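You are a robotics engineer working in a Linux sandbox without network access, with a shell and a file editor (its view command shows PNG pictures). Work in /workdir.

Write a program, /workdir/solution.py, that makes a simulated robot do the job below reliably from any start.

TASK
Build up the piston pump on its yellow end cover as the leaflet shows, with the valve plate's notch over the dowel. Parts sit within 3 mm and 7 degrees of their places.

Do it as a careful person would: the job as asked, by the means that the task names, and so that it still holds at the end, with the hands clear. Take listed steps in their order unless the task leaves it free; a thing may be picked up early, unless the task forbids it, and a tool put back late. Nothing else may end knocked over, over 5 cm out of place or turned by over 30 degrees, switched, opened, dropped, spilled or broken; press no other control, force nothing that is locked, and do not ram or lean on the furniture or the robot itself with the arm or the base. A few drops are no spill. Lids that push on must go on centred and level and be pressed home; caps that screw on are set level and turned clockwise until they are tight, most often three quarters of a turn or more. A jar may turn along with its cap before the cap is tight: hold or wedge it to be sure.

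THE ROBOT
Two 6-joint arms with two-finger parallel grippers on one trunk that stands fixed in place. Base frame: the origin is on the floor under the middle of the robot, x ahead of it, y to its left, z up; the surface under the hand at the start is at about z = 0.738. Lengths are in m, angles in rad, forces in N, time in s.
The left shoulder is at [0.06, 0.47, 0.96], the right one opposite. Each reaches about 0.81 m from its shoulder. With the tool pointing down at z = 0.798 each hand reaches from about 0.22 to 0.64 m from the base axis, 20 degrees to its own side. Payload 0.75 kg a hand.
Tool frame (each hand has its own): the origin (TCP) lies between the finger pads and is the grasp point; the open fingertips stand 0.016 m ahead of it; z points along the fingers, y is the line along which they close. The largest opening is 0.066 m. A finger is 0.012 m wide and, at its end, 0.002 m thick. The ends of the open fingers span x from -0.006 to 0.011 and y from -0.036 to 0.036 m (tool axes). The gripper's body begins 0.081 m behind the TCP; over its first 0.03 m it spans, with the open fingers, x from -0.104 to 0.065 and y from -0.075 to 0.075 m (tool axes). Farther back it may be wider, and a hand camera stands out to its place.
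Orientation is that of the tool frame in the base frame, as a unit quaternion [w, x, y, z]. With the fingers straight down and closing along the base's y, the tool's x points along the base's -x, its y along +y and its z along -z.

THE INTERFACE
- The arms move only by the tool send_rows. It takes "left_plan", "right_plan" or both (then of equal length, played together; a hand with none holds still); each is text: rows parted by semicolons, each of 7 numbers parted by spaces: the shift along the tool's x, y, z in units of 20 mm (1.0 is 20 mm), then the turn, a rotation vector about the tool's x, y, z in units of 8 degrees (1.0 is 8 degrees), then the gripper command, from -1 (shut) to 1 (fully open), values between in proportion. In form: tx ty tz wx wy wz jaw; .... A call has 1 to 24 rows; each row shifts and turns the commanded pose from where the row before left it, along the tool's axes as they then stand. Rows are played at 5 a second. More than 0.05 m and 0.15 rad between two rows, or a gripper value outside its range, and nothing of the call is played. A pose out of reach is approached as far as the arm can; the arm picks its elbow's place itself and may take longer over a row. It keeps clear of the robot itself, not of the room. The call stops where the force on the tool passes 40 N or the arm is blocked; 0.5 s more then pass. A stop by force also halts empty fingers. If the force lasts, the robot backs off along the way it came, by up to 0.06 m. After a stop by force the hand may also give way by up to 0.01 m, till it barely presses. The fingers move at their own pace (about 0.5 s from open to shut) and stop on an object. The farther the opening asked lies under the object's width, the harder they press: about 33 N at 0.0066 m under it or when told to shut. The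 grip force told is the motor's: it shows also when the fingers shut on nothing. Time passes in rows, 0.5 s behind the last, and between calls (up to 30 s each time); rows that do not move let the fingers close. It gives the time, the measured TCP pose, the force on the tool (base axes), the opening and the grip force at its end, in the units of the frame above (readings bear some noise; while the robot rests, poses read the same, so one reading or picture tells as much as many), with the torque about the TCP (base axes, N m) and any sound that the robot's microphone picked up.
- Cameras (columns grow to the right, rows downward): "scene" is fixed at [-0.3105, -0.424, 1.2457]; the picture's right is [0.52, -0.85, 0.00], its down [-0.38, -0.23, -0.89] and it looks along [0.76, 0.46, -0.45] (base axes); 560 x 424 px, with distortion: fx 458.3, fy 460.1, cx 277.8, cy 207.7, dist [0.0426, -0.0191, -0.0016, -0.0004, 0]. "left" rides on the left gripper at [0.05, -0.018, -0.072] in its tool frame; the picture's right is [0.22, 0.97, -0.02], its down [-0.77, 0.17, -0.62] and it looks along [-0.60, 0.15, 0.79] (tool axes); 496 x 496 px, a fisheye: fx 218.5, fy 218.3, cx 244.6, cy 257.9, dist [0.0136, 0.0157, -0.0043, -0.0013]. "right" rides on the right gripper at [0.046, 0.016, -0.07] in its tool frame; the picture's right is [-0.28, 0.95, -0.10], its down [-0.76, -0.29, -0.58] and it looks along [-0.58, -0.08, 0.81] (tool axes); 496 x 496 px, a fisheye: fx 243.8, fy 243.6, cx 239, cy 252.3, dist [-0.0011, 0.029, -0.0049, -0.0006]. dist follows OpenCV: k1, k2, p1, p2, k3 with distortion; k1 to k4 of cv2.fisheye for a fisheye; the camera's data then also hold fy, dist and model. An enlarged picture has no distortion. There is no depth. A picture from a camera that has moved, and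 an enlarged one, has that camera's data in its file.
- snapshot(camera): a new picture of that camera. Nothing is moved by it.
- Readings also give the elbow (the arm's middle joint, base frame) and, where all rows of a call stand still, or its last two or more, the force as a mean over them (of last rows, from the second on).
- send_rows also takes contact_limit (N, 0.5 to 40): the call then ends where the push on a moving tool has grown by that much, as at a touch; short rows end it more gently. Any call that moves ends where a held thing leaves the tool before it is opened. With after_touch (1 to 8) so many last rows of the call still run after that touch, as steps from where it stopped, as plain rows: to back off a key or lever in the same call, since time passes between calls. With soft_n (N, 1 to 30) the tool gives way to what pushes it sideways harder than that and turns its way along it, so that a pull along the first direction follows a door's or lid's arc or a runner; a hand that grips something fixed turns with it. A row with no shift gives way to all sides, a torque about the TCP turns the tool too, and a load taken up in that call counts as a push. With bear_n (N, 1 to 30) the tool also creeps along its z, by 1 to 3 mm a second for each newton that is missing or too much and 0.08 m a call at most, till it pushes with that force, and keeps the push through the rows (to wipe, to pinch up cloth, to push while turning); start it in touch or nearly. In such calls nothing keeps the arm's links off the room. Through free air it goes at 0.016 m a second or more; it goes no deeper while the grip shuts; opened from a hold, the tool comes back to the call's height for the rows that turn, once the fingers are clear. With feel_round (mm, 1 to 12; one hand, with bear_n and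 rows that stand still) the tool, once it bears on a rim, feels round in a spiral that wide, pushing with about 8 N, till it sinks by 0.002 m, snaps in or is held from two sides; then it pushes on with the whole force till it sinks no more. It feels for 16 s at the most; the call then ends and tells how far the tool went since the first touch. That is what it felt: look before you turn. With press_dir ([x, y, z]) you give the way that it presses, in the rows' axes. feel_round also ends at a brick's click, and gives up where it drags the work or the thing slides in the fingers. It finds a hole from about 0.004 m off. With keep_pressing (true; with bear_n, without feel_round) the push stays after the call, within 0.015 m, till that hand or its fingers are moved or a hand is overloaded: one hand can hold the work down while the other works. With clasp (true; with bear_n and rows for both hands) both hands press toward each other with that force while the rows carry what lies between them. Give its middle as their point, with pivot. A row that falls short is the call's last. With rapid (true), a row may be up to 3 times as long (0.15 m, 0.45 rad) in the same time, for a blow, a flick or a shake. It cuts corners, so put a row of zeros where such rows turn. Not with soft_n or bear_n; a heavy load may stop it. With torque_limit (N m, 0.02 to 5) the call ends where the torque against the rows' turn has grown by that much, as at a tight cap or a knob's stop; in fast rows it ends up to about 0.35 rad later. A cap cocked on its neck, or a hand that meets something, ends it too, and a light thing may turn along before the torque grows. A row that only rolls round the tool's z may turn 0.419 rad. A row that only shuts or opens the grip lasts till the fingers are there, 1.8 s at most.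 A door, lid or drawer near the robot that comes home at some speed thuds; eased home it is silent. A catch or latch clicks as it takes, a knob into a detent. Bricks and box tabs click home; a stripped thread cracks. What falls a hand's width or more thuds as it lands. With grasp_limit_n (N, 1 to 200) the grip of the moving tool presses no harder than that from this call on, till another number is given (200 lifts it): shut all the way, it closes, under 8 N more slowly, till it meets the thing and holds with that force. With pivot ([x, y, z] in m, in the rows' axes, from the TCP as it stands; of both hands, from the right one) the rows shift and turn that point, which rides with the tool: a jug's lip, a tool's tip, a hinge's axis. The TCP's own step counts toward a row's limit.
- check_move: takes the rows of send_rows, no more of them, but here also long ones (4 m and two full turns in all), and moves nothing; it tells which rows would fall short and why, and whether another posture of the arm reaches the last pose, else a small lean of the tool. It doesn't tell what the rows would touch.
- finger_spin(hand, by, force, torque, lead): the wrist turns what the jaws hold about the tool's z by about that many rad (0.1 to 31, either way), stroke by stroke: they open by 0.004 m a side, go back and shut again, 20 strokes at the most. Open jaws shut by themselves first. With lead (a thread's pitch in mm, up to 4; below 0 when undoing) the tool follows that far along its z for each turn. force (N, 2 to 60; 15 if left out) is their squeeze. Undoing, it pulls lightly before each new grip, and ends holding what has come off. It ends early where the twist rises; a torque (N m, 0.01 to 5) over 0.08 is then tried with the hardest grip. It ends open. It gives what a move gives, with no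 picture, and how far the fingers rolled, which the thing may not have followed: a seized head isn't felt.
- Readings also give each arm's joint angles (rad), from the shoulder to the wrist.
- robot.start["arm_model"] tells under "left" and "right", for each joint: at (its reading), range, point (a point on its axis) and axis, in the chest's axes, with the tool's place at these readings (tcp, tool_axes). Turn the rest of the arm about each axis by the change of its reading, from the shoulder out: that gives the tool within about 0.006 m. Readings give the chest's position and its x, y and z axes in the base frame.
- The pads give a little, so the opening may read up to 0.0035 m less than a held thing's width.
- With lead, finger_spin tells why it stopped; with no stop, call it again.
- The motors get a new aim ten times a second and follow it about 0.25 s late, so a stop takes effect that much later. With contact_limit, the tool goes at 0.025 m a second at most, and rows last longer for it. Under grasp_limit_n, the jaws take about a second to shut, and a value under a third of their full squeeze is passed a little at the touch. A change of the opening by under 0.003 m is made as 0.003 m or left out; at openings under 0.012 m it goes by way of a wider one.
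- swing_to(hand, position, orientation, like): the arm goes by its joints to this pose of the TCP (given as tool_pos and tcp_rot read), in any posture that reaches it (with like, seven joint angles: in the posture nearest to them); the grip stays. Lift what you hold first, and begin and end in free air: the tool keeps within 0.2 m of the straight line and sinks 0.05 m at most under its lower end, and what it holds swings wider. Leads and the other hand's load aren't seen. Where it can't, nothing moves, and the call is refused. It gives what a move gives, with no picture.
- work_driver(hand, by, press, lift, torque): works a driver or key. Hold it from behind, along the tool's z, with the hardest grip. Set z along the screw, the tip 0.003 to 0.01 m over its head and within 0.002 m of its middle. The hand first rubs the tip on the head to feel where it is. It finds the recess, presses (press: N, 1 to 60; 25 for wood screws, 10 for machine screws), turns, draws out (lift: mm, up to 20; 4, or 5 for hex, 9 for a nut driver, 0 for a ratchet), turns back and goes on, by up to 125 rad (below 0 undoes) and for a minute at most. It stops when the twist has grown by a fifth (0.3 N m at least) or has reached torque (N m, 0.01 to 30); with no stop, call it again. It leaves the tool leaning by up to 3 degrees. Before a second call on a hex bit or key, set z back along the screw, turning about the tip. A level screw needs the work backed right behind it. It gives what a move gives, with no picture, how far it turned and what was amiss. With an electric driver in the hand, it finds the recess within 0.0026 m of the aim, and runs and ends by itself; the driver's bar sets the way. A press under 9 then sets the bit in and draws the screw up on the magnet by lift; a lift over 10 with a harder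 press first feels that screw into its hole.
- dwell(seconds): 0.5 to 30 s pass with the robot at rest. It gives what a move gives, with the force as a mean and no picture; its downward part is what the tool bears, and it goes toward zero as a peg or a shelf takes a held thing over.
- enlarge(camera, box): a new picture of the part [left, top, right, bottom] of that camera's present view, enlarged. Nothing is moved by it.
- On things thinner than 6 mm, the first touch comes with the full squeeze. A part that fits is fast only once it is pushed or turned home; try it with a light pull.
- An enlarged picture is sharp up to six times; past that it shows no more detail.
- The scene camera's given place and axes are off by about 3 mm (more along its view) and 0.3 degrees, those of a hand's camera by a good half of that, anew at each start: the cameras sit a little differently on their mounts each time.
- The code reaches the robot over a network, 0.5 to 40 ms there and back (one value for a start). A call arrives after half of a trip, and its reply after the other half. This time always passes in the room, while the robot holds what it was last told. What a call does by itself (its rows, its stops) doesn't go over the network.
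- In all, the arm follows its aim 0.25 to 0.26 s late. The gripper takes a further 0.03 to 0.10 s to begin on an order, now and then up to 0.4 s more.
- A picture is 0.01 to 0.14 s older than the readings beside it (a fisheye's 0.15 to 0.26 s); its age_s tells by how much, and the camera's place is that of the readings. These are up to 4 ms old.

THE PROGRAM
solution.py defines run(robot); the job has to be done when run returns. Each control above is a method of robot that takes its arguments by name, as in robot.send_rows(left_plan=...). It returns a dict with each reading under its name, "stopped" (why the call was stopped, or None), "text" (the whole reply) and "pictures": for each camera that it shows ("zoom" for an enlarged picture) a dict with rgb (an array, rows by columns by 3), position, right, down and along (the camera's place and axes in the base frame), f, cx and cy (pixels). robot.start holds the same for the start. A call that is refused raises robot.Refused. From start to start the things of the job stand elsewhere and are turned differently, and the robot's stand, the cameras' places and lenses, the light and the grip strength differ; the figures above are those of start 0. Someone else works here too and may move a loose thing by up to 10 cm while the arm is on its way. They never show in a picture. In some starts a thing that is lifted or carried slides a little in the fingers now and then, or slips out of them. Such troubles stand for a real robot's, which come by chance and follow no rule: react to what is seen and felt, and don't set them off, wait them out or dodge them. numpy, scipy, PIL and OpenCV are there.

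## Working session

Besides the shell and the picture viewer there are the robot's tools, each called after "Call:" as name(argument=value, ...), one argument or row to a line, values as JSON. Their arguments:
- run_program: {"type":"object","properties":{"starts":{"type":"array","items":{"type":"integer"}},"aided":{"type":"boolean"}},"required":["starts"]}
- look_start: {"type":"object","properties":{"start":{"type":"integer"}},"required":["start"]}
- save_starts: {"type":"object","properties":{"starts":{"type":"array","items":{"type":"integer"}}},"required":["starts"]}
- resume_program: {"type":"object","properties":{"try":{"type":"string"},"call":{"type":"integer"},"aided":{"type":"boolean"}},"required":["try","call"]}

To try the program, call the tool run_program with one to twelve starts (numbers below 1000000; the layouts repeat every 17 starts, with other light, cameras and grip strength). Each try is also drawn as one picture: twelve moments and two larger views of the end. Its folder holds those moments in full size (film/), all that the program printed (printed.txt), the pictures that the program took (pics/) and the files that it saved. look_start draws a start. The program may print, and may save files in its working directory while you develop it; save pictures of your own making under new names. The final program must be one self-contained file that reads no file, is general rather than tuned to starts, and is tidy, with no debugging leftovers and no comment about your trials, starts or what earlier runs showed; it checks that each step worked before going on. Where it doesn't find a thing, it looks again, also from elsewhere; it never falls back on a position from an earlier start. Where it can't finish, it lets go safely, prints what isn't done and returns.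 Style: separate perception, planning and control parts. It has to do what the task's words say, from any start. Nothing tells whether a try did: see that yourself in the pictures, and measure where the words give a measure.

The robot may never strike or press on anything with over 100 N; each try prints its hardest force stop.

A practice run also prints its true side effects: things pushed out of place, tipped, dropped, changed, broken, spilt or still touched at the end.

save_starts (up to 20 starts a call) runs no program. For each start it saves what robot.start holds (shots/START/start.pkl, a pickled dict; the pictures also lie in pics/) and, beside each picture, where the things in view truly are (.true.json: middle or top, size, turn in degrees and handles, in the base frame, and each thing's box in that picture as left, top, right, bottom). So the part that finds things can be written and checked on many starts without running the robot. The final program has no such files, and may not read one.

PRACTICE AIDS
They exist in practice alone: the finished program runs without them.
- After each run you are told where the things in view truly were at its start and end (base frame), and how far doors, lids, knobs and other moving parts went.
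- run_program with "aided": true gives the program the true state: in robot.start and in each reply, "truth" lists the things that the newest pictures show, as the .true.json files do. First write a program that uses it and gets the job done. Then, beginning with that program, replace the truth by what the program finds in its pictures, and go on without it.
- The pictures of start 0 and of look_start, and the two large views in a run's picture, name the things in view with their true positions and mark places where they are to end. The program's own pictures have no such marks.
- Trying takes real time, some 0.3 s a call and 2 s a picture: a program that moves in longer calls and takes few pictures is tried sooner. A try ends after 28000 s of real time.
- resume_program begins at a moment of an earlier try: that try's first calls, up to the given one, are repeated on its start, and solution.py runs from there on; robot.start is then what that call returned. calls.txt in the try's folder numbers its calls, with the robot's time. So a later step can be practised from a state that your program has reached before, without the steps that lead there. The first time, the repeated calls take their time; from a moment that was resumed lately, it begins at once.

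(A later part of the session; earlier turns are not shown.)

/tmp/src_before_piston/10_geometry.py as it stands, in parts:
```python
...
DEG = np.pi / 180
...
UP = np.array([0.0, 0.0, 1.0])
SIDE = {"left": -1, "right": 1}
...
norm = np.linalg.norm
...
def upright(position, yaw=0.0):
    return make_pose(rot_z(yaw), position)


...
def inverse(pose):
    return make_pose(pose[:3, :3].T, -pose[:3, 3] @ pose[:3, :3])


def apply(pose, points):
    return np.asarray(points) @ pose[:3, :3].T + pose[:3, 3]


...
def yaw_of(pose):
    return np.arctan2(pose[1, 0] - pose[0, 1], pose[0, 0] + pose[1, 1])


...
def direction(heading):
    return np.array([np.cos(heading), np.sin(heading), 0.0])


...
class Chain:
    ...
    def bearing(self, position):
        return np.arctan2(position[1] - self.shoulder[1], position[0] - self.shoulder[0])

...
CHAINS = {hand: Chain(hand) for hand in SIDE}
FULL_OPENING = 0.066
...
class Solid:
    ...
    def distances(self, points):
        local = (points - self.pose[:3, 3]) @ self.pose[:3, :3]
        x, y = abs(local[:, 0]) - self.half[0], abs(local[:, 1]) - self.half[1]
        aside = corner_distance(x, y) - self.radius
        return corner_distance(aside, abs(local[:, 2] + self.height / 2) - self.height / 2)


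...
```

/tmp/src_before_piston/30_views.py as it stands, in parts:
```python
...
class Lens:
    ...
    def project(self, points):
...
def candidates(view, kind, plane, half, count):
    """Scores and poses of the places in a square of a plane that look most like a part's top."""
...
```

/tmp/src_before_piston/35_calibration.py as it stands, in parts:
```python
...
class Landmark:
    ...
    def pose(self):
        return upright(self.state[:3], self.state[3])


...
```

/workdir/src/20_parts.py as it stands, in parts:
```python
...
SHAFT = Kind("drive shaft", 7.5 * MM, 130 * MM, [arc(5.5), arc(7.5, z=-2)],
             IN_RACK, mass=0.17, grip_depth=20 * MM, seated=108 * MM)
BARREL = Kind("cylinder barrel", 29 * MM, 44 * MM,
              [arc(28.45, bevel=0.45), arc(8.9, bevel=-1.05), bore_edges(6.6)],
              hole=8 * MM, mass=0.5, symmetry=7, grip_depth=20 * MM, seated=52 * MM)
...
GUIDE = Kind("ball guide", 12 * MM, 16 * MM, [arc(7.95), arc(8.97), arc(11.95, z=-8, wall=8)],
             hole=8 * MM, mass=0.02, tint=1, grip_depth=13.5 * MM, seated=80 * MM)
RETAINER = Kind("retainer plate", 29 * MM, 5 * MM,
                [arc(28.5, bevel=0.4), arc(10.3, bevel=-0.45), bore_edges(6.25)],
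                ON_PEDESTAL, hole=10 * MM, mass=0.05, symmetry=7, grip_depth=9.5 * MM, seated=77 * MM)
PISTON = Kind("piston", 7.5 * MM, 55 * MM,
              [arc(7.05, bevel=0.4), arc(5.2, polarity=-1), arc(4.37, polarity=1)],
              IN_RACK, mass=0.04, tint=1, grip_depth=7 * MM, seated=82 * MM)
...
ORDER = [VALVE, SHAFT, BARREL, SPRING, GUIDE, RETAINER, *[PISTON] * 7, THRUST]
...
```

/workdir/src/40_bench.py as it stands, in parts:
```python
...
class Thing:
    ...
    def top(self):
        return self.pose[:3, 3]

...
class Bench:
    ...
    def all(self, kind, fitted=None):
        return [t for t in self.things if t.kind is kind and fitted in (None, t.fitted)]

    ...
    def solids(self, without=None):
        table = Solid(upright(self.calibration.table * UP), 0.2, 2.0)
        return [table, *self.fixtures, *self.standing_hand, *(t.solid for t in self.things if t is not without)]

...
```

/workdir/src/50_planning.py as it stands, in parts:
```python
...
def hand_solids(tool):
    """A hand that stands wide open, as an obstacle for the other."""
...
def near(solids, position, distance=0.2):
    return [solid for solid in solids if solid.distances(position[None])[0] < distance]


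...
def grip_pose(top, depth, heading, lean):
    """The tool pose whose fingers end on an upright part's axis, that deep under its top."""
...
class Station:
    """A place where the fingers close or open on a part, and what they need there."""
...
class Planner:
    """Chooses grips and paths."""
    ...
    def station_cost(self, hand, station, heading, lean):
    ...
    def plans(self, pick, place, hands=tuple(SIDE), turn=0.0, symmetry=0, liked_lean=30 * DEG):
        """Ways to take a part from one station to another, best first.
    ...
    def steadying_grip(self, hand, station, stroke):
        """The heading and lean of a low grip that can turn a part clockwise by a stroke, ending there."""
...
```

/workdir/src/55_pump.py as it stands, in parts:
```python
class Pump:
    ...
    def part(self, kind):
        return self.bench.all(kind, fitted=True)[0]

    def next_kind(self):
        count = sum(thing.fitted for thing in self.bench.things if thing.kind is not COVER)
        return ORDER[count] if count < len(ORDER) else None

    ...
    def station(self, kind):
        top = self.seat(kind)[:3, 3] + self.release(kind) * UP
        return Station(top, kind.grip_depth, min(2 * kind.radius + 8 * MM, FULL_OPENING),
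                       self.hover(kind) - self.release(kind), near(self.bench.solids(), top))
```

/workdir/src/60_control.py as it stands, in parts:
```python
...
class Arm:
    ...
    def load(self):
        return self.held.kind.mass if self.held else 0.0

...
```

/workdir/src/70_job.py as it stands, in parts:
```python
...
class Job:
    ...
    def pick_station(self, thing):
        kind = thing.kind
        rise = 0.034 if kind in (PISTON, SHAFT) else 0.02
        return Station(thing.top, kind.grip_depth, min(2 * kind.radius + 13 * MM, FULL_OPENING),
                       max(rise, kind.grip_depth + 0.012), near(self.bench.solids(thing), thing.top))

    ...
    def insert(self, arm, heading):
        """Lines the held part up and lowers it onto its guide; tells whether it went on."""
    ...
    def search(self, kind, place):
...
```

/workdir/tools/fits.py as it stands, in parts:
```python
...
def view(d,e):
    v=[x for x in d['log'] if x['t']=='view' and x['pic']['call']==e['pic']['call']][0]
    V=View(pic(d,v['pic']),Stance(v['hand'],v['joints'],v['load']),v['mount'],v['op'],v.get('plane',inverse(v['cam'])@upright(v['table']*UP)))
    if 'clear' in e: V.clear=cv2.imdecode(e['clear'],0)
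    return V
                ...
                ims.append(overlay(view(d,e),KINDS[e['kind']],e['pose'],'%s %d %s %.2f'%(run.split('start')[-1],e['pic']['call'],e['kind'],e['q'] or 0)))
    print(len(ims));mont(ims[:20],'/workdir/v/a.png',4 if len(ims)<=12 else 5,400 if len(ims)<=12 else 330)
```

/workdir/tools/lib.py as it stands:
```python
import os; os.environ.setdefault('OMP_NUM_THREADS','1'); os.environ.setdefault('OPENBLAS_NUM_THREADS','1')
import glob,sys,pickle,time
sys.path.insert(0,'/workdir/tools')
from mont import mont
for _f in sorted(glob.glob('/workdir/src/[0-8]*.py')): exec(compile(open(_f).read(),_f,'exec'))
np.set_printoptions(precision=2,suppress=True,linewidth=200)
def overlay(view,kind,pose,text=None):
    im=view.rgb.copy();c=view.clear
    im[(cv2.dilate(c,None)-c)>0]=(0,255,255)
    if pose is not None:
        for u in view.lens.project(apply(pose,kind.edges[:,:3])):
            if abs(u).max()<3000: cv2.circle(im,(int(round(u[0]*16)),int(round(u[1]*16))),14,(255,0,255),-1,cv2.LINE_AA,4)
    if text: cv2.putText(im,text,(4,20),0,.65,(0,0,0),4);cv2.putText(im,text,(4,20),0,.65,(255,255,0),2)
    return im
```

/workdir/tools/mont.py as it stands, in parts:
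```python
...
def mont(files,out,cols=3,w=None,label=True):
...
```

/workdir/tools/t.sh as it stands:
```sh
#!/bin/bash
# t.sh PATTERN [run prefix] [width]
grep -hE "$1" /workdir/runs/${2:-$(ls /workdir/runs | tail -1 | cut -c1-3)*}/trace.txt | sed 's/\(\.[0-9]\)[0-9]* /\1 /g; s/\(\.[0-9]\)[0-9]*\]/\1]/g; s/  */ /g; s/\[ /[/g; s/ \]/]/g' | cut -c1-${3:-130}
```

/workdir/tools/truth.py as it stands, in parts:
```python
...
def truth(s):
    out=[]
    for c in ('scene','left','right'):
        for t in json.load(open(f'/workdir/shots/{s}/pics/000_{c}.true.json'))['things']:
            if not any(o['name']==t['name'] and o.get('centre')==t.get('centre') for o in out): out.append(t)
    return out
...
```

View /workdir/v/b.png

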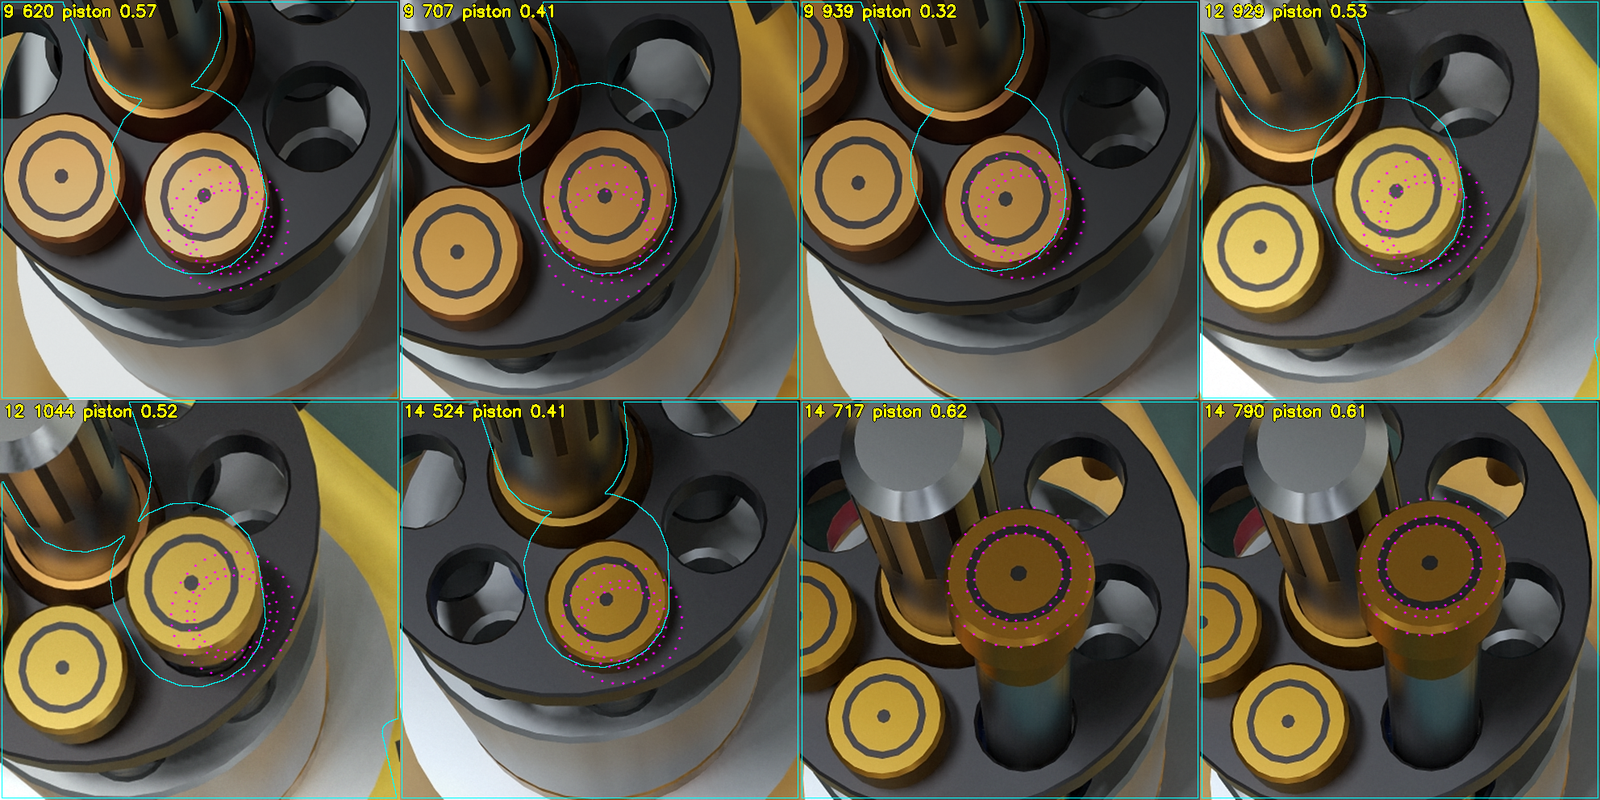

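```bash
cd /workdir; cat > /tmp/pl.py <<'E'
import sys,re,glob
for run in sys.argv[1:]:
  for f in sorted(glob.glob(f'/workdir/runs/{run}/trace.txt')):
    print(f.split('/')[-2],end='');seq=[];on=False
    for l in open(f):
        w=re.sub(r'[\[\]]',' ',l).split()
        if len(w)<3: continue
        if w[2]=='PICK':
            on=w[3]=='piston'
        if not on: continue
        if w[2]=='step': st=tuple(map(float,w[3:5]))
        if w[2]=='ROTOR': ro=tuple(map(float,w[5:7]))
        if w[2]=='bear' and w[3]=='l': bl=tuple(map(float,w[6:8]))
        if w[2]=='bear' and w[3]=='r': seq.append((float(w[4]),float(w[5]),float(w[6]),float(w[7])))
        if w[2]=='PRESS':
            left=float(w[4]);seq=seq[:-1]
            if seq:
                z0=seq[-1][1]-left
                if seq[0][1]-z0>35: print('\n%s R%.1f,%.1f L%.1f,%.1f A%.1f,%.1f'%(w[0],*ro,*bl,*st),' '.join('%.0f(%.0f,%.0f)'%(s[1]-z0,s[2],s[3]) for s in seq[:8]).replace('-0','0'),end=' ')
            seq=[]
    print()
E
python3 /tmp/pl.py 040_start8 040_start9 040_start12 040_start14
```

```text
040_start8
560 R0.0,2.0 L-0.0,0.0 A-0.1,-0.3 43(1,0) 33(0,-1) 32(1,0) 25(1,0) 20(1,0) 15(1,0) 10(1,0) 5(1,0) 
643 R-0.6,-0.8 L-0.3,0.2 A-0.1,-0.1 42(2,0) 33(-1,-1) 33(0,0) 29(0,1) 24(0,1) 19(0,0) 13(0,0) 9(0,0) 
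735 R-1.1,-2.1 L0.3,-0.1 A0.8,-0.4 41(0,1) 36(0,1) 36(0,1) 35(1,1) 35(1,0) 34(2,0) 32(2,-1) 28(0,-2) 
040_start9
510 R0.6,-1.6 L-0.2,0.0 A0.5,-0.2 42(1,2) 33(-1,0) 33(0,1) 29(0,1) 24(0,0) 19(0,0) 13(0,0) 9(1,0) 
592 R1.1,-1.6 L-0.1,0.1 A-0.3,-0.5 40(2,1) 33(-1,-1) 30(0,0) 23(0,0) 19(0,0) 14(0,0) 9(0,0) 8(1,1) 
682 R-0.5,-1.5 L-0.1,-0.1 A-0.1,0.1 42(1,2) 33(0,-2) 32(1,0) 25(1,-1) 20(1,-1) 16(1,0) 11(1,-1) 9(1,0) 
782 R0.6,-1.3 L-0.4,-0.1 A-0.4,0.3 42(-1,2) 36(-2,1) 36(-2,2) 36(-1,2) 35(0,1) 33(1,0) 12(-2,-5) 3(-1,-4) 
912 R0.5,-0.5 L-0.3,0.1 A0.0,0.4 41(1,3) 33(-1,0) 32(0,2) 25(0,1) 21(0,0) 16(0,0) 11(1,1) 8(1,1) 
1026 R0.6,-0.2 L-0.2,-0.1 A0.8,-0.1 41(0,0) 33(0,0) 33(0,1) 30(1,1) 26(1,1) 20(0,1) 15(0,1) 11(0,0) 
1120 R0.5,0.4 L-0.1,-0.0 A1.0,-0.5 40(2,0) 33(0,-3) 31(1,-2) 27(1,-2) 21(0,-2) 15(1,-2) 11(0,-2) 9(1,0) 
040_start12
601 R1.3,1.0 L-0.1,-0.1 A-0.1,-0.0 41(0,0) 33(1,0) 31(1,0) 22(1,-1) 21(1,0) 14(1,0) 9(1,0) 8(1,2) 
700 R-0.1,-0.3 L0.8,-0.5 A0.4,-0.6 42(2,1) 35(-1,-2) 33(1,0) 28(1,0) 24(1,0) 18(1,0) 13(1,0) 9(1,0) 
803 R-0.4,-1.0 L0.3,-0.2 A0.7,-0.5 42(0,-1) 34(-2,-2) 33(0,0) 28(0,1) 24(0,0) 19(0,0) 14(0,0) 11(0,0) 
899 R-0.9,-0.8 L0.1,-0.0 A0.8,-0.3 38(3,0) 33(0,0) 30(1,0) 25(0,0) 19(0,0) 16(0,0) 11(0,0) 10(1,0) 
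987 R-1.4,-0.7 L-0.1,0.1 A-0.4,-0.4 38(3,-1) 37(4,0) 36(4,0) 36(3,-1) 36(2,-1) 36(1,-1) 35(1,-1) 
1015 R-1.6,-0.2 L-0.1,0.1 A-0.8,-1.1 41(0,1) 33(-2,0) 32(-1,1) 29(-2,1) 23(-2,0) 17(-2,0) 11(-2,0) 8(-1,0) 
1101 R-0.7,-0.0 L0.1,-0.1 A0.6,-0.3 40(1,0) 37(0,0) 36(1,1) 36(1,1) 36(1,1) 35(2,-2) 35(3,-2) 34(4,-3) 
1159 R0.0,-0.6 L0.1,-0.1 A0.9,0.8 43(1,1) 41(1,1) 40(1,-1) 39(1,-2) 39(2,-3) 39(2,-3) 38(3,-5) 
1182 R0.2,-0.3 L0.1,-0.1 A0.3,-0.7 40(0,0) 40(0,0) 39(1,0) 39(1,0) 39(1,-1) 38(2,-3) 38(2,-3) 
040_start14
495 R0.6,-0.1 L0.1,0.0 A-0.1,-0.2 40(1,0) 33(0,-1) 29(1,0) 23(1,0) 18(1,0) 14(1,0) 9(0,0) 5(0,0) 
594 R0.1,-1.1 L0.1,-0.1 A0.2,-0.9 38(1,0) 33(1,0) 30(2,-1) 26(1,-1) 20(0,-2) 16(0,-2) 11(0,-2) 9(0,-2) 
687 R-0.6,-1.9 L0.0,0.1 A0.9,-0.1 42(2,0) 34(0,-1) 33(1,1) 30(1,1) 25(1,1) 19(1,1) 14(1,1) 11(1,1) 
854 R-2.4,-1.3 L0.3,-0.2 A0.6,0.1 44(1,1) 37(-1,-1) 37(0,0) 36(0,1) 36(0,1) 36(0,1) 35(0,0) 34(0,0) 
881 R-2.4,-1.3 L0.3,-0.2 A0.9,-1.0 40(0,-1) 37(-1,-1) 37(-1,0) 36(0,0) 36(0,0) 36(0,1) 35(0,0) 
908 R-1.7,-0.9 L0.3,-0.2 A0.8,-0.5 40(1,-1) 37(0,-1) 36(0,0) 36(0,0) 35(0,1) 34(0,2) 34(0,2) 33(-1,2) 
```

```bash
cd /workdir; cat > tools/ck.py <<'E'
from tools.lib import *
import tools.lib as _l
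class _U(pickle.Unpickler):
    def persistent_load(s,n): return getattr(_l,n,None)
def ck(run,call=None):
    fs=sorted(glob.glob(f'/workdir/runs/{run}/ck_*.pkl'),key=lambda f:int(f.split('_')[-1][:-4]))
    return _U(open(fs[-1] if call is None else fs[0] if call==0 else f'/workdir/runs/{run}/ck_{call}.pkl','rb')).load()
E
cat > /tmp/a.py <<'E'
from tools.ck import *
for run in ('040_start6','040_start16','040_start7'):
    j=ck(run);k=j.pump.next_kind();t=j.bench.all(k,False);print(run,k.name,[x.top for x in t],[(x.kind.name[:5],(x.top*1e3).round()) for x in j.bench.things if x.kind is not PISTON], len(j.bench.all(PISTON)))
    if not t: continue
    for h in SIDE:
      for name,st in (('pick',j.pick_station(t[0])),('place',j.pump.station(k))):
        b=CHAINS[h].bearing(st.top)
        print(h,name,'b%.0f'%(b/DEG),{int(l/DEG+.5):(lambda s:(s[0],s[-1],len(s)) if s else None)([int(s/DEG+.5) for s in Planner.SPINS if np.isfinite(j.planner.station_cost(h,st,b+s,l))]) for l in Planner.LEANS})
E
python3 /tmp/a.py
```

```text
040_start6 spring [array([0.45, 0.14, 0.76])] [('end c', array([470.,  -4., 782.])), ('valve', array([470.,  -4., 789.])), ('sprin', array([455., 137., 762.])), ('retai', array([306., 237., 774.])), ('thrus', array([286., 323., 776.])), ('ball ', array([526., 190., 765.])), ('drive', array([470.,  -5., 889.])), ('cylin', array([470.,  -5., 834.]))] 7
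left pick b-40 {0: None, 10: None, 20: None, 27: None, 33: None, 39: None, 44: None, 49: None}
left place b-49 {0: None, 10: None, 20: (15, 345, 8), 27: (15, 345, 10), 33: (15, 355, 11), 39: (5, 355, 14), 44: (15, 345, 12), 49: (25, 335, 10)}
right pick b57 {0: None, 10: None, 20: None, 27: None, 33: None, 39: None, 44: None, 49: None}
right place b49 {0: None, 10: None, 20: (15, 345, 8), 27: (15, 345, 10), 33: (15, 345, 12), 39: (5, 355, 14), 44: (15, 345, 12), 49: (15, 345, 12)}
040_start16 ball guide [] [('end c', array([539., -46., 766.])), ('valve', array([538., -46., 775.])), ('retai', array([439.,  91., 758.])), ('thrus', array([405., 263., 763.])), ('cylin', array([539., -46., 818.])), ('sprin', array([540., -47., 830.])), ('drive', array([540., -47., 874.]))] 7
040_start7 valve plate [array([0.44, 0.09, 0.77])] [('end c', array([509., -83., 775.])), ('valve', array([441.,  86., 768.])), ('retai', array([429., 173., 766.])), ('thrus', array([418., 260., 771.])), ('ball ', array([317., 178., 758.])), ('cylin', array([576., 104., 795.])), ('sprin', array([337., -58., 754.]))] 7
left pick b-45 {0: (15, 345, 34), 10: (15, 345, 34), 20: (15, 345, 24), 27: (5, 355, 24), 33: (25, 335, 18), 39: (25, 335, 16), 44: (25, 295, 12), 49: (25, 85, 7)}
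left place b-51 {0: None, 10: None, 20: None, 27: None, 33: None, 39: (15, 355, 3), 44: (5, 355, 6), 49: (15, 25, 2)}
right pick b56 {0: None, 10: None, 20: None, 27: (15, 345, 4), 33: (5, 345, 7), 39: (5, 355, 8), 44: (15, 345, 6), 49: (15, 345, 6)}
right place b41 {0: (15, 345, 32), 10: (15, 345, 16), 20: (15, 345, 16), 27: (5, 345, 17), 33: (5, 355, 18), 39: (15, 345, 11), 44: (15, 335, 8), 49: (15, 345, 7)}
```

```bash
cd /workdir; tools/t.sh "ball guide" 040_start16 | head -30; tools/t.sh "drive shaft" 040_start7 | awk '$7>"q0.5"' | head; tools/t.sh "spring" 040_start6 | head -5; cat > /tmp/a.py <<'E'
from tools.ck import *
for run in ('040_start6','040_start16','040_start7'):
    j=ck(run);print(run,j.calibration.table,[((f.pose[:3,3]*1e3).round(),round(yaw_of(f.pose)/DEG)) for f in j.bench.fixtures])
E
python3 /tmp/a.py
```

```text
 82 91/86 fit l ball guide q0.3 [4.0 -9.2 -12.6] [-0.4 0.4 0.]
 109 113/111 fit r ball guide q0.5 [2.5 6.1 -9.2] [-0.3 0.1 -0.]
 126 121/124 fit r ball guide q0.2 [-0.7 -0.7 9.8] [0.3 -0.5 0.]
 150 144/145 fit l ball guide q0.5 [-5.3 -5.2 -10.2] [0.1 0.3 0.]
 154 147/148 fit l ball guide q0.3 [8.4 -2.5 -12.2] [0.1 -0.4 0.]
 184 179/175 fit r ball guide q0.4 [5.8 1.8 -8.] [-0.3 0.6 -0.]
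 411 467/468 CHECKPOINT ball guide
 411 467/468 TROUBLE no way to fit the ball guide
<run_path>.Failed: no way to fit the ball guide
 79 92/80 fit l spring q0.9 [1.1 -0.3 0.7] [0.1 -0.1 -0.]
 79 92/80 rec spring [454.5 136.7 761.8] -0.0 dz 3.1
 310 372/370 CHECKPOINT spring
 310 372/370 TROUBLE no way to fit the spring
<run_path>.Failed: no way to fit the spring
040_start6 0.7493091149251847 [(array([350., 248., 758.]), 12), (array([ 486., -244.,  779.]), 10), (array([702.,  54., 882.]), 12)]
040_start16 0.7337129131856895 [(array([470., 188., 744.]), 12), (array([ 574., -296.,  765.]), 15), (array([793., -77., 867.]), 2)]
040_start7 0.7419563440841481 [(array([478., 180., 752.]), 7), (array([ 486., -328.,  773.]), 7), (array([794., -38., 875.]), -12)]
```

```bash
cd /workdir; cat > /tmp/a.py <<'E'
import sys;sys.path.insert(0,'tools')
from fits import *
ims=[]
for run,kind,P in (('040_start16',GUIDE,[.421,.002,.734+.016]),('040_start7',SHAFT,[.514,-.388,.742+.134])):
    d=load(run)
    for e in d['log']:
        if e['t']=='view' and e['pic'].get('model')=='fisheye':
            cam=e['cam'];dist=norm(cam[:2,3]-P[:2])
            if dist<.2 and e['pic']['call']>65:
                v=view(d,e);u=v.lens.project(apply(inverse(cam),P)).astype(int)
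                best=0
                for foot in (.003,.022):
                  for s,p in candidates(v,kind,inverse(cam)@upright([*cam[:2,3],e['table']+foot+kind.height]),.7*(cam[2,3]-e['table']),20):
                    if norm(v.lens.project(p[:3,3])-u)<10: best=max(best,s)
                im=v.rgb.copy();im[(cv2.dilate(v.clear,None)-v.clear)>0]=(0,255,255)
                im=cv2.resize(cv2.getRectSubPix(im,(70,70),tuple(map(float,u))),(280,280),interpolation=cv2.INTER_CUBIC)
                cv2.putText(im,'%d d%.2f s%.2f'%(e['pic']['call'],dist,best),(4,20),0,.65,(255,255,0),2);ims.append(im)
mont(ims,'/workdir/v/a.png',6,230)
E
python3 /tmp/a.py
```

```text
(no output)
```

View /workdir/v/a.png

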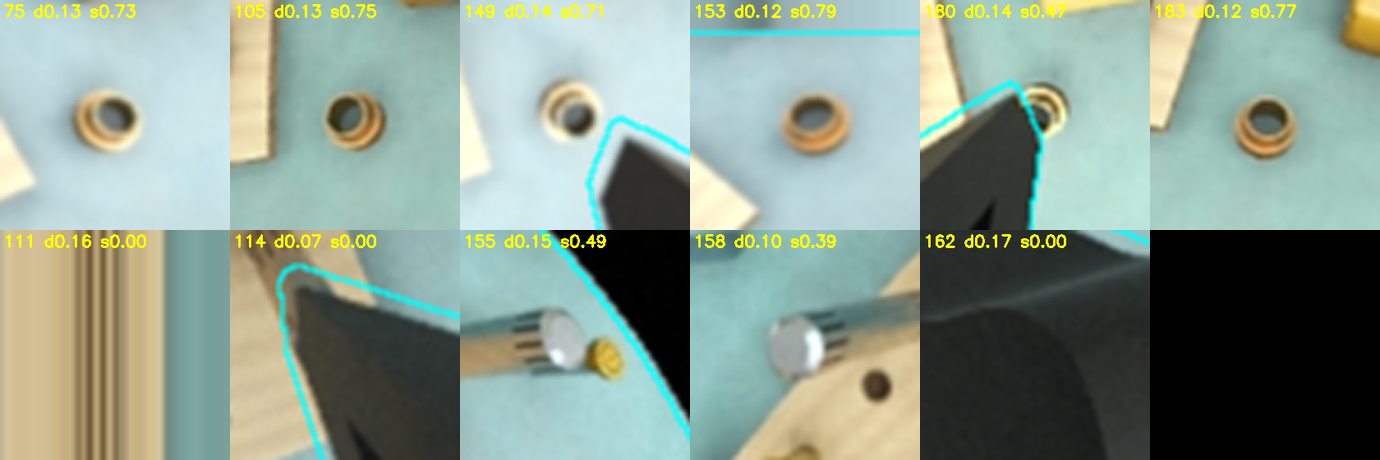

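```bash
cd /workdir; tools/t.sh . 040_start16 | awk '$1>=75 && $1<=130' | grep -B1 "rec piston" | grep -v "^--"; cat > /tmp/a.py <<'E'
import re,glob,collections,numpy as np
Q=collections.defaultdict(list)
for f in glob.glob('runs/040*/trace.txt'):
    prev=None
    for l in open(f):
        if 'CHECKPOINT' in l: break
        if ' rec ' in l and 'cover' not in l: Q[l.split('rec ')[1].split(' [')[0]].append((float(re.search(r' q([\d.]+)',prev)[1]),float(l.split()[-1])))
        prev=l
for k,v in Q.items(): print(k,sorted(q for q,_ in v)[:7],np.round(np.percentile([d for _,d in v],[0,10,50,90,100]),1))
E
python3 /tmp/a.py
```

```text
 99 105/103 fit l piston q0.9 [5.1 -16.1 -21.8] [0.1 0.1 -0.]
 99 105/103 rec piston [620.4 -36.6 789.6] -0.0 dz 0.3
 106 113/110 fit r piston q0.9 [7.2 -9.7 -22.3] [0.2 0.1 0.]
 106 113/110 rec piston [451.0 -233.2 789.4] 0.0 dz 0.1
 107 113/110 fit r piston q0.9 [8.3 -19.5 -20.8] [0.4 0.0 -0.]
 107 113/110 rec piston [454.3 -334.5 789.3] -0.0 dz 1.3
 115 117/116 fit r piston q0.9 [7.6 -7.6 -21.4] [0.2 0.1 0.]
 115 117/116 rec piston [443.5 -437.5 789.3] 0.0 dz 0.5
 122 121/121 fit r piston q1.0 [1.1 8.2 -18.5] [-0.0 -0.0 -0.]
 122 121/121 rec piston [591.2 -265.8 793.7] -0.0 dz -0.7
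 124 121/122 fit r piston q1.0 [-2.1 9.1 -20.2] [-0.1 -0.0 -0.]
 124 121/122 rec piston [542.8 -277.8 793.5] -0.0 dz -2.1
valve plate [0.82, 0.82, 0.85, 0.88, 0.97, 0.99, 0.99] [-0.5 -0.4 -0.2 -0.   0.1]
retainer plate [0.95, 0.96, 0.96, 0.98, 0.98, 0.98, 0.99] [0.2 0.5 0.6 0.7 0.8]
thrust plate [0.95, 0.96, 0.96, 0.98, 0.99, 1.0, 1.0] [-1.1 -1.  -0.5  0.1  0.4]
spring [0.7, 0.71, 0.74, 0.78, 0.8, 0.81, 0.84] [-6.4 -5.8 -3.1 -1.9  3.1]
cylinder barrel [0.73, 0.74, 0.91, 0.94, 0.97, 0.99, 1.0] [-1.2 -1.  -0.7 -0.   2.1]
ball guide [0.81, 0.84, 0.87, 0.87, 0.87, 0.89, 0.89] [-4.2 -4.  -2.9 -1.7 -1.6]
piston [0.68, 0.81, 0.82, 0.88, 0.88, 0.9, 0.9] [-2.2 -1.4 -0.4  0.6  1.7]
drive shaft [0.84, 0.84, 0.84, 0.87, 0.88, 0.89, 0.94] [-0.8 -0.8 -0.2  0.2  0.2]
```

```bash
cd /workdir; cat > /tmp/a.py <<'E'
import sys;sys.path.insert(0,'tools')
from fits import *
from tools.ck import ck
run,kind,P='040_start16',GUIDE,[.421,.002,.734+.016]
d=load(run);j=ck(run,0)
for e in d['log']:
    if e['t']=='view' and e['pic']['call'] in (75,105,183):
        cam=e['cam'];v=view(d,e)
        F=[c for foot in (.003,.022) for c in candidates(v,kind,inverse(cam)@upright([*cam[:2,3],e['table']+foot+kind.height]),.7*(cam[2,3]-e['table']),20)]
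        for s,p in sorted(F,key=lambda c:-c[0])[:4]:
            place=cam@p;sight=np.linspace(place[:3,3]+.015*UP,cam[:3,3],30)
            print(e['pic']['call'],'%.2f'%s,place[:3,3]*1e3,min(so.distances(sight).min() for so in j.bench.solids()))
E
python3 /tmp/a.py; cd tools; python3 fits.py 040_start16 'k=="ball guide" and c<185 and q>.25'
```

```text
75 0.85 [421.89 178.17 753.84] 0.0085104251770342
75 0.84 [418.54 175.06 772.84] 0.027516235221165645
75 0.83 [438.83  91.6  753.84] 0.010443255452995188
75 0.74 [434.33  93.44 772.84] 0.029429490534119643
105 0.75 [416.33 -10.01 772.64] 0.053513499574673995
105 0.75 [419.56   0.02 753.64] 0.03451349957467398
105 0.64 [ 462.36 -248.4   753.64] 0.0006793378260471494
105 0.38 [ 510.74 -102.33  753.64] 0.0018464277891455348
183 0.77 [408.32  -2.04 772.13] 0.05300000000000005
183 0.74 [417.93   1.05 753.13] 0.03400000000000003
183 0.40 [438.6   92.19 753.13] 0.009729146917304279
183 0.37 [473.36 -15.86 753.13] 0.0017767150953879884
6
```

```bash
cd /workdir; for f in $(grep -l "left the tool" runs/*/trace.txt); do echo $f; grep -B60 -m1 "left the tool" $f | grep "PICK\|follow\|step\|open\|REPLY" | tail -4 | sed 's/  */ /g' | cut -c1-120; grep -B200 -m1 "left the tool" $f | grep PICK | tail -1 | sed 's/  */ /g'| cut -c1-70; done; echo; grep -c PICK runs/*/trace.txt | grep -v ":[01]$" | sed 's/runs.//;s/.trace.txt//' | tr '\n' ' '; echo; grep "no longer" runs/*/trace.txt | cut -c1-100
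```

```text
runs/012_start10/trace.txt
 90 112.2 step [ 0.23 0.24 -2.52] [-0.16 -0.25 -0.12] [-1. -1. 1.] [ 4.45 1.75 15.11] 1.81
 91 113.5 step [ 0.62 -0.09 0.25] [ 0.07 -0.06 0.35] [ 0. -1. 1.] [-0.26 -0.22 8.87] 0.31
 92 114.7 step [-0.01 -0.16 0.14] [-0.05 -0.03 0.17] [ 0. -1. 0.] [0.58 0.11 7.12] 0.32
 93 118.1 REPLY stopped in row 12 (left hand): the held thing left the tool; the commanded pose is now the measured one 
 76 90.8 PICK valve plate [423.41 115.5 764.34] left lean 33 head -121
runs/018_start5/trace.txt
 390 474.5 step [ 0.02 0.05 -10.01] [ 0.01 -0.04 -0.01] [1. 1. 0.] [ 0.49 -1.33 0.25] 0.28
 391 477.4 step [ 0.78 -0.09 1.25] [0.22 0.4 0.18] [-1. -1. 1.] [13.47 -5.24 31.95] 2.72
 392 478.8 follow [315.87 271.12 830.33] [ 2.36 -0.95 2.3 ]
 393 481.7 REPLY stopped in row 9 (left hand): the held thing left the tool; the commanded pose is now the measured one 
 374 449.7 PICK retainer plate [316.92 262.45 759.06] left lean 33 hea
runs/020_start2/trace.txt
 464 525.1 follow [378.32 102.23 774.92] [-0.09 -0.53 -4.19]
 468 527.3 follow [379.24 101.92 774.92] [ 5.11 -3.97 -3.82]
 472 529.5 follow [380.57 101.64 774.92] [ 0.53 -1.72 -3.85]
 476 535.4 REPLY stopped in row 20 (right hand): the held thing left the tool; the commanded pose is now the measured on
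runs/021_start2/trace.txt
 470 529.4 follow [379.06 102.85 772.67] [0.49 0.77 0.12]
 474 531.4 follow [379.43 102.73 772.66] [0.52 0.99 0.26]
 478 533.7 follow [379.79 102.62 772.64] [1.03 1.27 0.87]
 480 535.5 REPLY stopped in row 1 (right hand): the held thing left the tool; the commanded pose is now the measured one
runs/024_start2/trace.txt
 492 542.3 follow [380.1 104.92 751.68] [ 7.82 5.33 16.11]
 496 544.3 follow [380.17 104.89 751.65] [ 8.23 5.43 17.63]
 500 546.3 follow [380.25 104.87 751.62] [ 9.02 5.44 19.56]
 504 548.9 REPLY stopped in row 3 (right hand): the held thing left the tool; the commanded pose is now the measured one
runs/028_start2/trace.txt
 474 546.3 step [0.49 3.43 3.52] [ 0.22 0.95 -0.53] [-1. 1. 1.] [ 0.89 0.13 -0.13] 0.59
 475 547.9 step [0.58 3.61 6.14] [ 0.26 1.05 -0.37] [-1. 1. 1.] [-0.54 -0.01 -2.67] 0.61
 476 549.6 step [0.75 3.94 8.52] [ 0.23 1.18 -0.37] [-1. 1. 1.] [ 0.68 0.33 -1.97] 0.50
 527 602.6 REPLY stopped in row 13 (left hand): the held thing left the tool; the commanded pose is now the measured one
runs/030_start2/trace.txt
 466 523.6 X open 0 [0. 0. 0.] [0. 0. 0.] 1.9 [0.5 0.6 0. ] 65.5 q0.97 [-0.06 0.02 0.02] [ 0.98 -0.63] q0.92 [ 0.01 -1.4
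 467 525.2 open 55.0 -> 57.3
 468 526.3 open 0.0 -> 57.0
 469 531.6 REPLY stopped in row 21 (left hand): the held thing left the tool; the commanded pose is now the measured one
runs/040_start8/trace.txt
 743 876/1246 step [-0.03 0.55 2.49] [0.16 0.14 0.51] f 5.4
 744 877/1251 step [0.62 1.4 1.1 ] [0.18 0.3 0.44] f 5.1
 745 878/1255 step [0.64 1.7 1.24] [0.11 0.55 0.4 ] f 5.4
 752 884/1276 REPLY stopped in row 1 (right hand): the held thing left the tool; the commanded pose is now the measured 
 687 818/1124 PICK piston [ 537. -243.54 790. ] right lean 39 head 60 

012_start0:3 012_start3:7 012_start8:3 013_start2:5 013_start3:4 013_start5:4 016_start2:2 018_start1:7 018_start10:7 018_start2:6 018_start5:6 032_start2:3 033_start1:3 034_start10:2 035_start10:3 039_start10:8 040_start0:3 040_start11:6 040_start12:13 040_start14:10 040_start16:4 040_start3:15 040_start5:7 040_start6:3 040_start8:9 040_start9:14 
runs/012_start8/trace.txt:    raise Failed(f"the {thing.kind.name} is no longer where it was")
runs/012_start8/trace.txt:<run_path>.Failed: the cylinder barrel is no longer where it was
runs/013_start1/trace.txt: 287  568.3 TROUBLE the valve plate is no longer where it was
runs/018_start1/trace.txt: 327  379.5 TROUBLE the spring is no longer where it was
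runs/018_start5/trace.txt: 394  482.4 TROUBLE the retainer plate is no longer where it was
runs/040_start3/trace.txt: 404  473/452 TROUBLE the ball guide is no longer where it was
```

```bash
cd /workdir; python3 - <<'E'
from tools.truth import truth
for s in range(17):
    T=truth(s);n=[t['name'] for t in T]
    print(s,len(T),n.count('pump piston'),[x for x in ('valve plate','cylinder barrel','barrel spring','ball guide','retainer plate','drive shaft','thrust plate','parts board','piston block','leaflet','pump end cover') if x not in n],end='; ')
print(sorted(set(n)));print([t for t in T if t['name'] in('leaflet','piston block') or 'oil' in t['name']])
E
```

```text
0 16 7 ['piston block', 'leaflet']; 1 16 7 ['piston block', 'leaflet']; 2 16 7 ['piston block', 'leaflet']; 3 16 7 ['piston block', 'leaflet']; 4 16 7 ['parts board', 'leaflet']; 5 16 7 ['piston block', 'leaflet']; 6 16 7 ['piston block', 'leaflet']; 7 16 7 ['leaflet', 'pump end cover']; 8 16 7 ['piston block', 'leaflet']; 9 16 7 ['parts board', 'leaflet']; 10 16 7 ['piston block', 'leaflet']; 11 16 7 ['leaflet', 'pump end cover']; 12 16 7 ['piston block', 'leaflet']; 13 16 7 ['parts board', 'leaflet']; 14 16 7 ['piston block', 'leaflet']; 15 16 7 ['piston block', 'leaflet']; 16 16 7 ['piston block', 'leaflet']; ['ball guide', 'barrel spring', 'cylinder barrel', 'drive shaft', 'parts board', 'pump end cover', 'pump piston', 'retainer plate', 'thrust plate', 'valve plate']
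[]
```

```bash
cd /workdir; cat > /tmp/a.py <<'E'
from tools.ck import *
runs=['040_start%d'%s for s in (0,3,5,6,7,8,9,11,12,14,15,16)]+['018_start%d'%s for s in (1,2,10)]
for run in runs[int(sys.argv[1])::2]:
    j=ck(run,0);b=j.bench;b.standing_hand=[];out=[]
    for k in ORDER[:6]:
        seat=j.pump.seat(k)
        if k is BARREL:
            t=b.all(k)[0];out.append('barrel r %.3f %.3f, cover %.3f %.3f'%tuple(norm((p-CHAINS[h].shoulder)[:2]) for p in (t.top,seat[:3,3]) for h in SIDE))
        b.things=[t for t in b.things if t.kind is not k]+[Thing(k,seat,fitted=True)]
    r=j.pump.part(RETAINER);top=r.top
    g=j.planner.steadying_grip('left',Station(top,.011,FULL_OPENING,.03,near(b.solids(),top)),27*DEG)
    out.append('steady %s'%(g and (round((g[0]-CHAINS['left'].bearing(top))/DEG),round(g[1]/DEG)),))
    if g: b.standing_hand=hand_solids(grip_pose(top+.004*direction(g[0]),.011,*g))
    r.pose=upright(top,CHAINS['right'].bearing(top)+(215-90)*DEG)
    for t in b.all(PISTON):
        p=next(j.planner.plans(j.pick_station(t),j.pump.station(PISTON),['right']),None)
        if not p:
            out.append('NONE%s left:%.1f'%(t.top[:2],min(j.planner.station_cost('left',Station(t.top,.007,.028,.034,near([s for s in b.solids(t) if not any(s is x for x in b.standing_hand)],t.top)),CHAINS['left'].bearing(t.top)+s,l) for s in Planner.SPINS for l in Planner.LEANS)))
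        else: out.append('%.1f'%p.cost)
    print(run[9:],*out,flush=True)
E
python3 /tmp/a.py 0 & python3 /tmp/a.py 1; wait
```

```text
3 barrel r 0.552 0.815, cover 0.602 0.622 steady (-55, 68) 0.1 0.4 0.1 0.1 0.1 0.1 0.1
0 barrel r 0.677 0.891, cover 0.670 0.559 steady (-50, 68) 0.1 0.1 0.2 0.1
6 barrel r 0.454 0.997, cover 0.626 0.620 steady (-55, 68) 0.1 0.9 0.1 0.2 0.1 0.1 0.2
5 barrel r 0.624 0.471, cover 0.635 0.624 steady (-55, 68) 0.1 0.1 0.1 0.1 0.1 0.1 0.2
8 barrel r 0.258 0.855, cover 0.700 0.663 steady (-40, 68) NONE[0.64 0.01] left:inf 0.3 0.4 0.3 0.3 0.4 0.3
7 barrel r 0.633 0.772, cover 0.712 0.593 steady (-40, 68) 0.1 0.1 0.1 0.1 0.1 0.1 0.1
11 barrel r 0.616 0.788, cover 0.651 0.596 steady (-50, 68) 0.1 1.7 0.7 0.1 0.1 0.1 0.1
9 barrel r 0.626 0.913, cover 0.660 0.592 steady (-50, 68) 0.1 0.1 0.1 0.2 0.2 0.1 0.1
14 barrel r 0.645 0.444, cover 0.663 0.596 steady (-50, 68) 0.1 0.1 0.1 0.1 0.1 0.1 0.1
12 barrel r 0.573 0.529, cover 0.651 0.634 steady (-50, 68) 0.2 0.2 0.2 0.2 0.2 0.2 0.2
16 barrel r 0.486 0.895, cover 0.705 0.640 steady (-40, 68) NONE[ 0.62 -0.04] left:inf 0.2 0.2 0.2 0.2 0.2 0.4
2 barrel r 0.407 0.872, cover 0.692 0.591 steady (-45, 68) 0.1 0.1 0.1 0.1 0.2 0.1 0.1
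15 barrel r 0.654 0.727, cover 0.713 0.584 steady (-40, 68) 0.1 0.1 0.1 0.1 0.2 0.3 0.2
1 barrel r 0.342 0.938, cover 0.680 0.546 steady (-45, 68) 0.1 0.1 0.1 0.2 0.1 0.1 0.1
10 barrel r 0.542 0.787, cover 0.667 0.580 steady (-45, 68) 0.1 0.1 0.1 0.1 0.1 0.1 0.1
```

```bash
cd /workdir; cat > /tmp/a.py <<'E'
from tools.ck import *
for run,P in (('040_start8',(.64,.01)),('040_start16',(.62,-.04))):
    j=ck(run,0);b=j.bench
    t=min(b.all(PISTON),key=lambda t:norm(t.top[:2]-P))
    for built in (0,1):
        if built:
          for k in ORDER[:6]:
            seat=j.pump.seat(k);b.things=[t for t in b.things if t.kind is not k]+[Thing(k,seat,fitted=True)]
        for h in SIDE:
            st=j.pick_station(t);B=CHAINS[h].bearing(t.top)
            print(run,built,h,{l:'%.1f@%d'%min((j.planner.station_cost(h,st,B+s,l*DEG),s/DEG+.5) for s in Planner.SPINS) for l in (33,39,44,49,55,61,67,73)})
j=ck('040_start0',0);print([(t.kind.name[:5],(t.top*1e3).round()) for t in j.bench.things],[((f.pose[:3,3]*1e3).round(),round(yaw_of(f.pose)/DEG)) for f in j.bench.fixtures],j.calibration.table)
E
python3 /tmp/a.py; tools/t.sh "piston" 040_start0 | awk '$6>"q0.5" || $3=="rec"'
```

```text
040_start8 0 left {33: 'inf@5', 39: 'inf@5', 44: 'inf@5', 49: '1.8@5', 55: '1.8@345', 61: '4.8@345', 67: 'inf@5', 73: 'inf@5'}
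040_start8 0 right {33: 'inf@5', 39: 'inf@5', 44: 'inf@5', 49: 'inf@5', 55: 'inf@5', 61: 'inf@5', 67: 'inf@5', 73: 'inf@5'}
040_start8 1 left {33: 'inf@5', 39: 'inf@5', 44: 'inf@5', 49: 'inf@5', 55: '1.8@345', 61: '4.8@345', 67: 'inf@5', 73: 'inf@5'}
040_start8 1 right {33: 'inf@5', 39: 'inf@5', 44: 'inf@5', 49: 'inf@5', 55: 'inf@5', 61: 'inf@5', 67: 'inf@5', 73: 'inf@5'}
040_start16 0 left {33: 'inf@5', 39: 'inf@5', 44: 'inf@5', 49: 'inf@5', 55: 'inf@5', 61: 'inf@5', 67: 'inf@5', 73: 'inf@5'}
040_start16 0 right {33: 'inf@5', 39: '0.8@15', 44: '0.4@15', 49: '0.4@25', 55: '0.3@335', 61: '3.6@15', 67: 'inf@5', 73: 'inf@5'}
040_start16 1 left {33: 'inf@5', 39: 'inf@5', 44: 'inf@5', 49: 'inf@5', 55: 'inf@5', 61: 'inf@5', 67: 'inf@5', 73: 'inf@5'}
040_start16 1 right {33: 'inf@5', 39: 'inf@5', 44: 'inf@5', 49: 'inf@5', 55: 'inf@5', 61: 'inf@5', 67: 'inf@5', 73: 'inf@5'}
[('end c', array([453., -72., 769.])), ('valve', array([400., 193., 763.])), ('retai', array([379., 107., 761.])), ('thrus', array([422., 279., 765.])), ('pisto', array([279., -60., 792.])), ('sprin', array([501., 264., 758.])), ('cylin', array([671., 178., 781.])), ('ball ', array([596., 377., 753.])), ('pisto', array([ 393., -165.,  791.])), ('pisto', array([ 248., -279.,  791.])), ('drive', array([ 413., -390.,  871.])), ('pisto', array([ 532., -182.,  791.]))] [(array([446., 180., 746.]), -12), (array([ 382., -332.,  767.]), 10), (array([ 726., -135.,  870.]), -18)] 0.7361223073209974
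 82 91/84 fit l piston q1.0 [-7.7 -15.6 -22.4] [0.3 -0.0 -0.]
 82 91/84 rec piston [279.2 -60.0 792.2] -0.0 dz -0.4
 102 111/106 fit r piston q1.0 [2.3 -4.1 -23.8] [0.1 0.0 0.]
 102 111/106 rec piston [393.0 -165.4 791.5] 0.0 dz -1.3
 108 114/112 fit r piston q1.0 [-9.9 6.3 -22.6] [-0.0 -0.1 0.]
 108 114/112 rec piston [248.2 -279.4 791.2] 0.0 dz -0.0
 124 122/123 fit r piston q1.0 [-3.2 -3.6 -22.9] [0.0 -0.0 -0.]
 124 122/123 rec piston [532.2 -181.9 791.0] -0.0 dz -0.8
```

```bash
cd /workdir; cat > /tmp/a.py <<'E'
import sys;sys.path.insert(0,'tools')
from fits import *
ims=[];d=load('040_start0');kind=PISTON
for P in ([.359,-.354,.795],[.408,-.348,.795],[.259,-.355,.791]):
    for e in d['log']:
        if e['t']=='view' and e['pic'].get('model')=='fisheye':
            cam=e['cam'];dist=norm(cam[:2,3]-P[:2])
            if dist<.2 and e['pic']['call']>65:
                v=view(d,e);u=v.lens.project(apply(inverse(cam),P)).astype(int)
                F=sorted([c for foot in (.003,.022) for c in candidates(v,kind,inverse(cam)@upright([*cam[:2,3],e['table']+foot+kind.height]),.7*(cam[2,3]-e['table']),20)],key=lambda c:-c[0])
                best=([(i,s) for i,(s,p) in enumerate(F) if norm(v.lens.project(p[:3,3])-u)<10]+[(-1,0)])[0]
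                im=v.rgb.copy();im[(cv2.dilate(v.clear,None)-v.clear)>0]=(0,255,255)
                im=cv2.resize(cv2.getRectSubPix(im,(70,70),tuple(map(float,u))),(280,280),interpolation=cv2.INTER_CUBIC)
                cv2.putText(im,'%d d%.2f #%d s%.2f'%(e['pic']['call'],dist,*best),(4,20),0,.65,(255,255,0),2);ims.append(im)
mont(ims,'/workdir/v/a.png',7,190)
E
python3 /tmp/a.py
```

```text
(no output)
```

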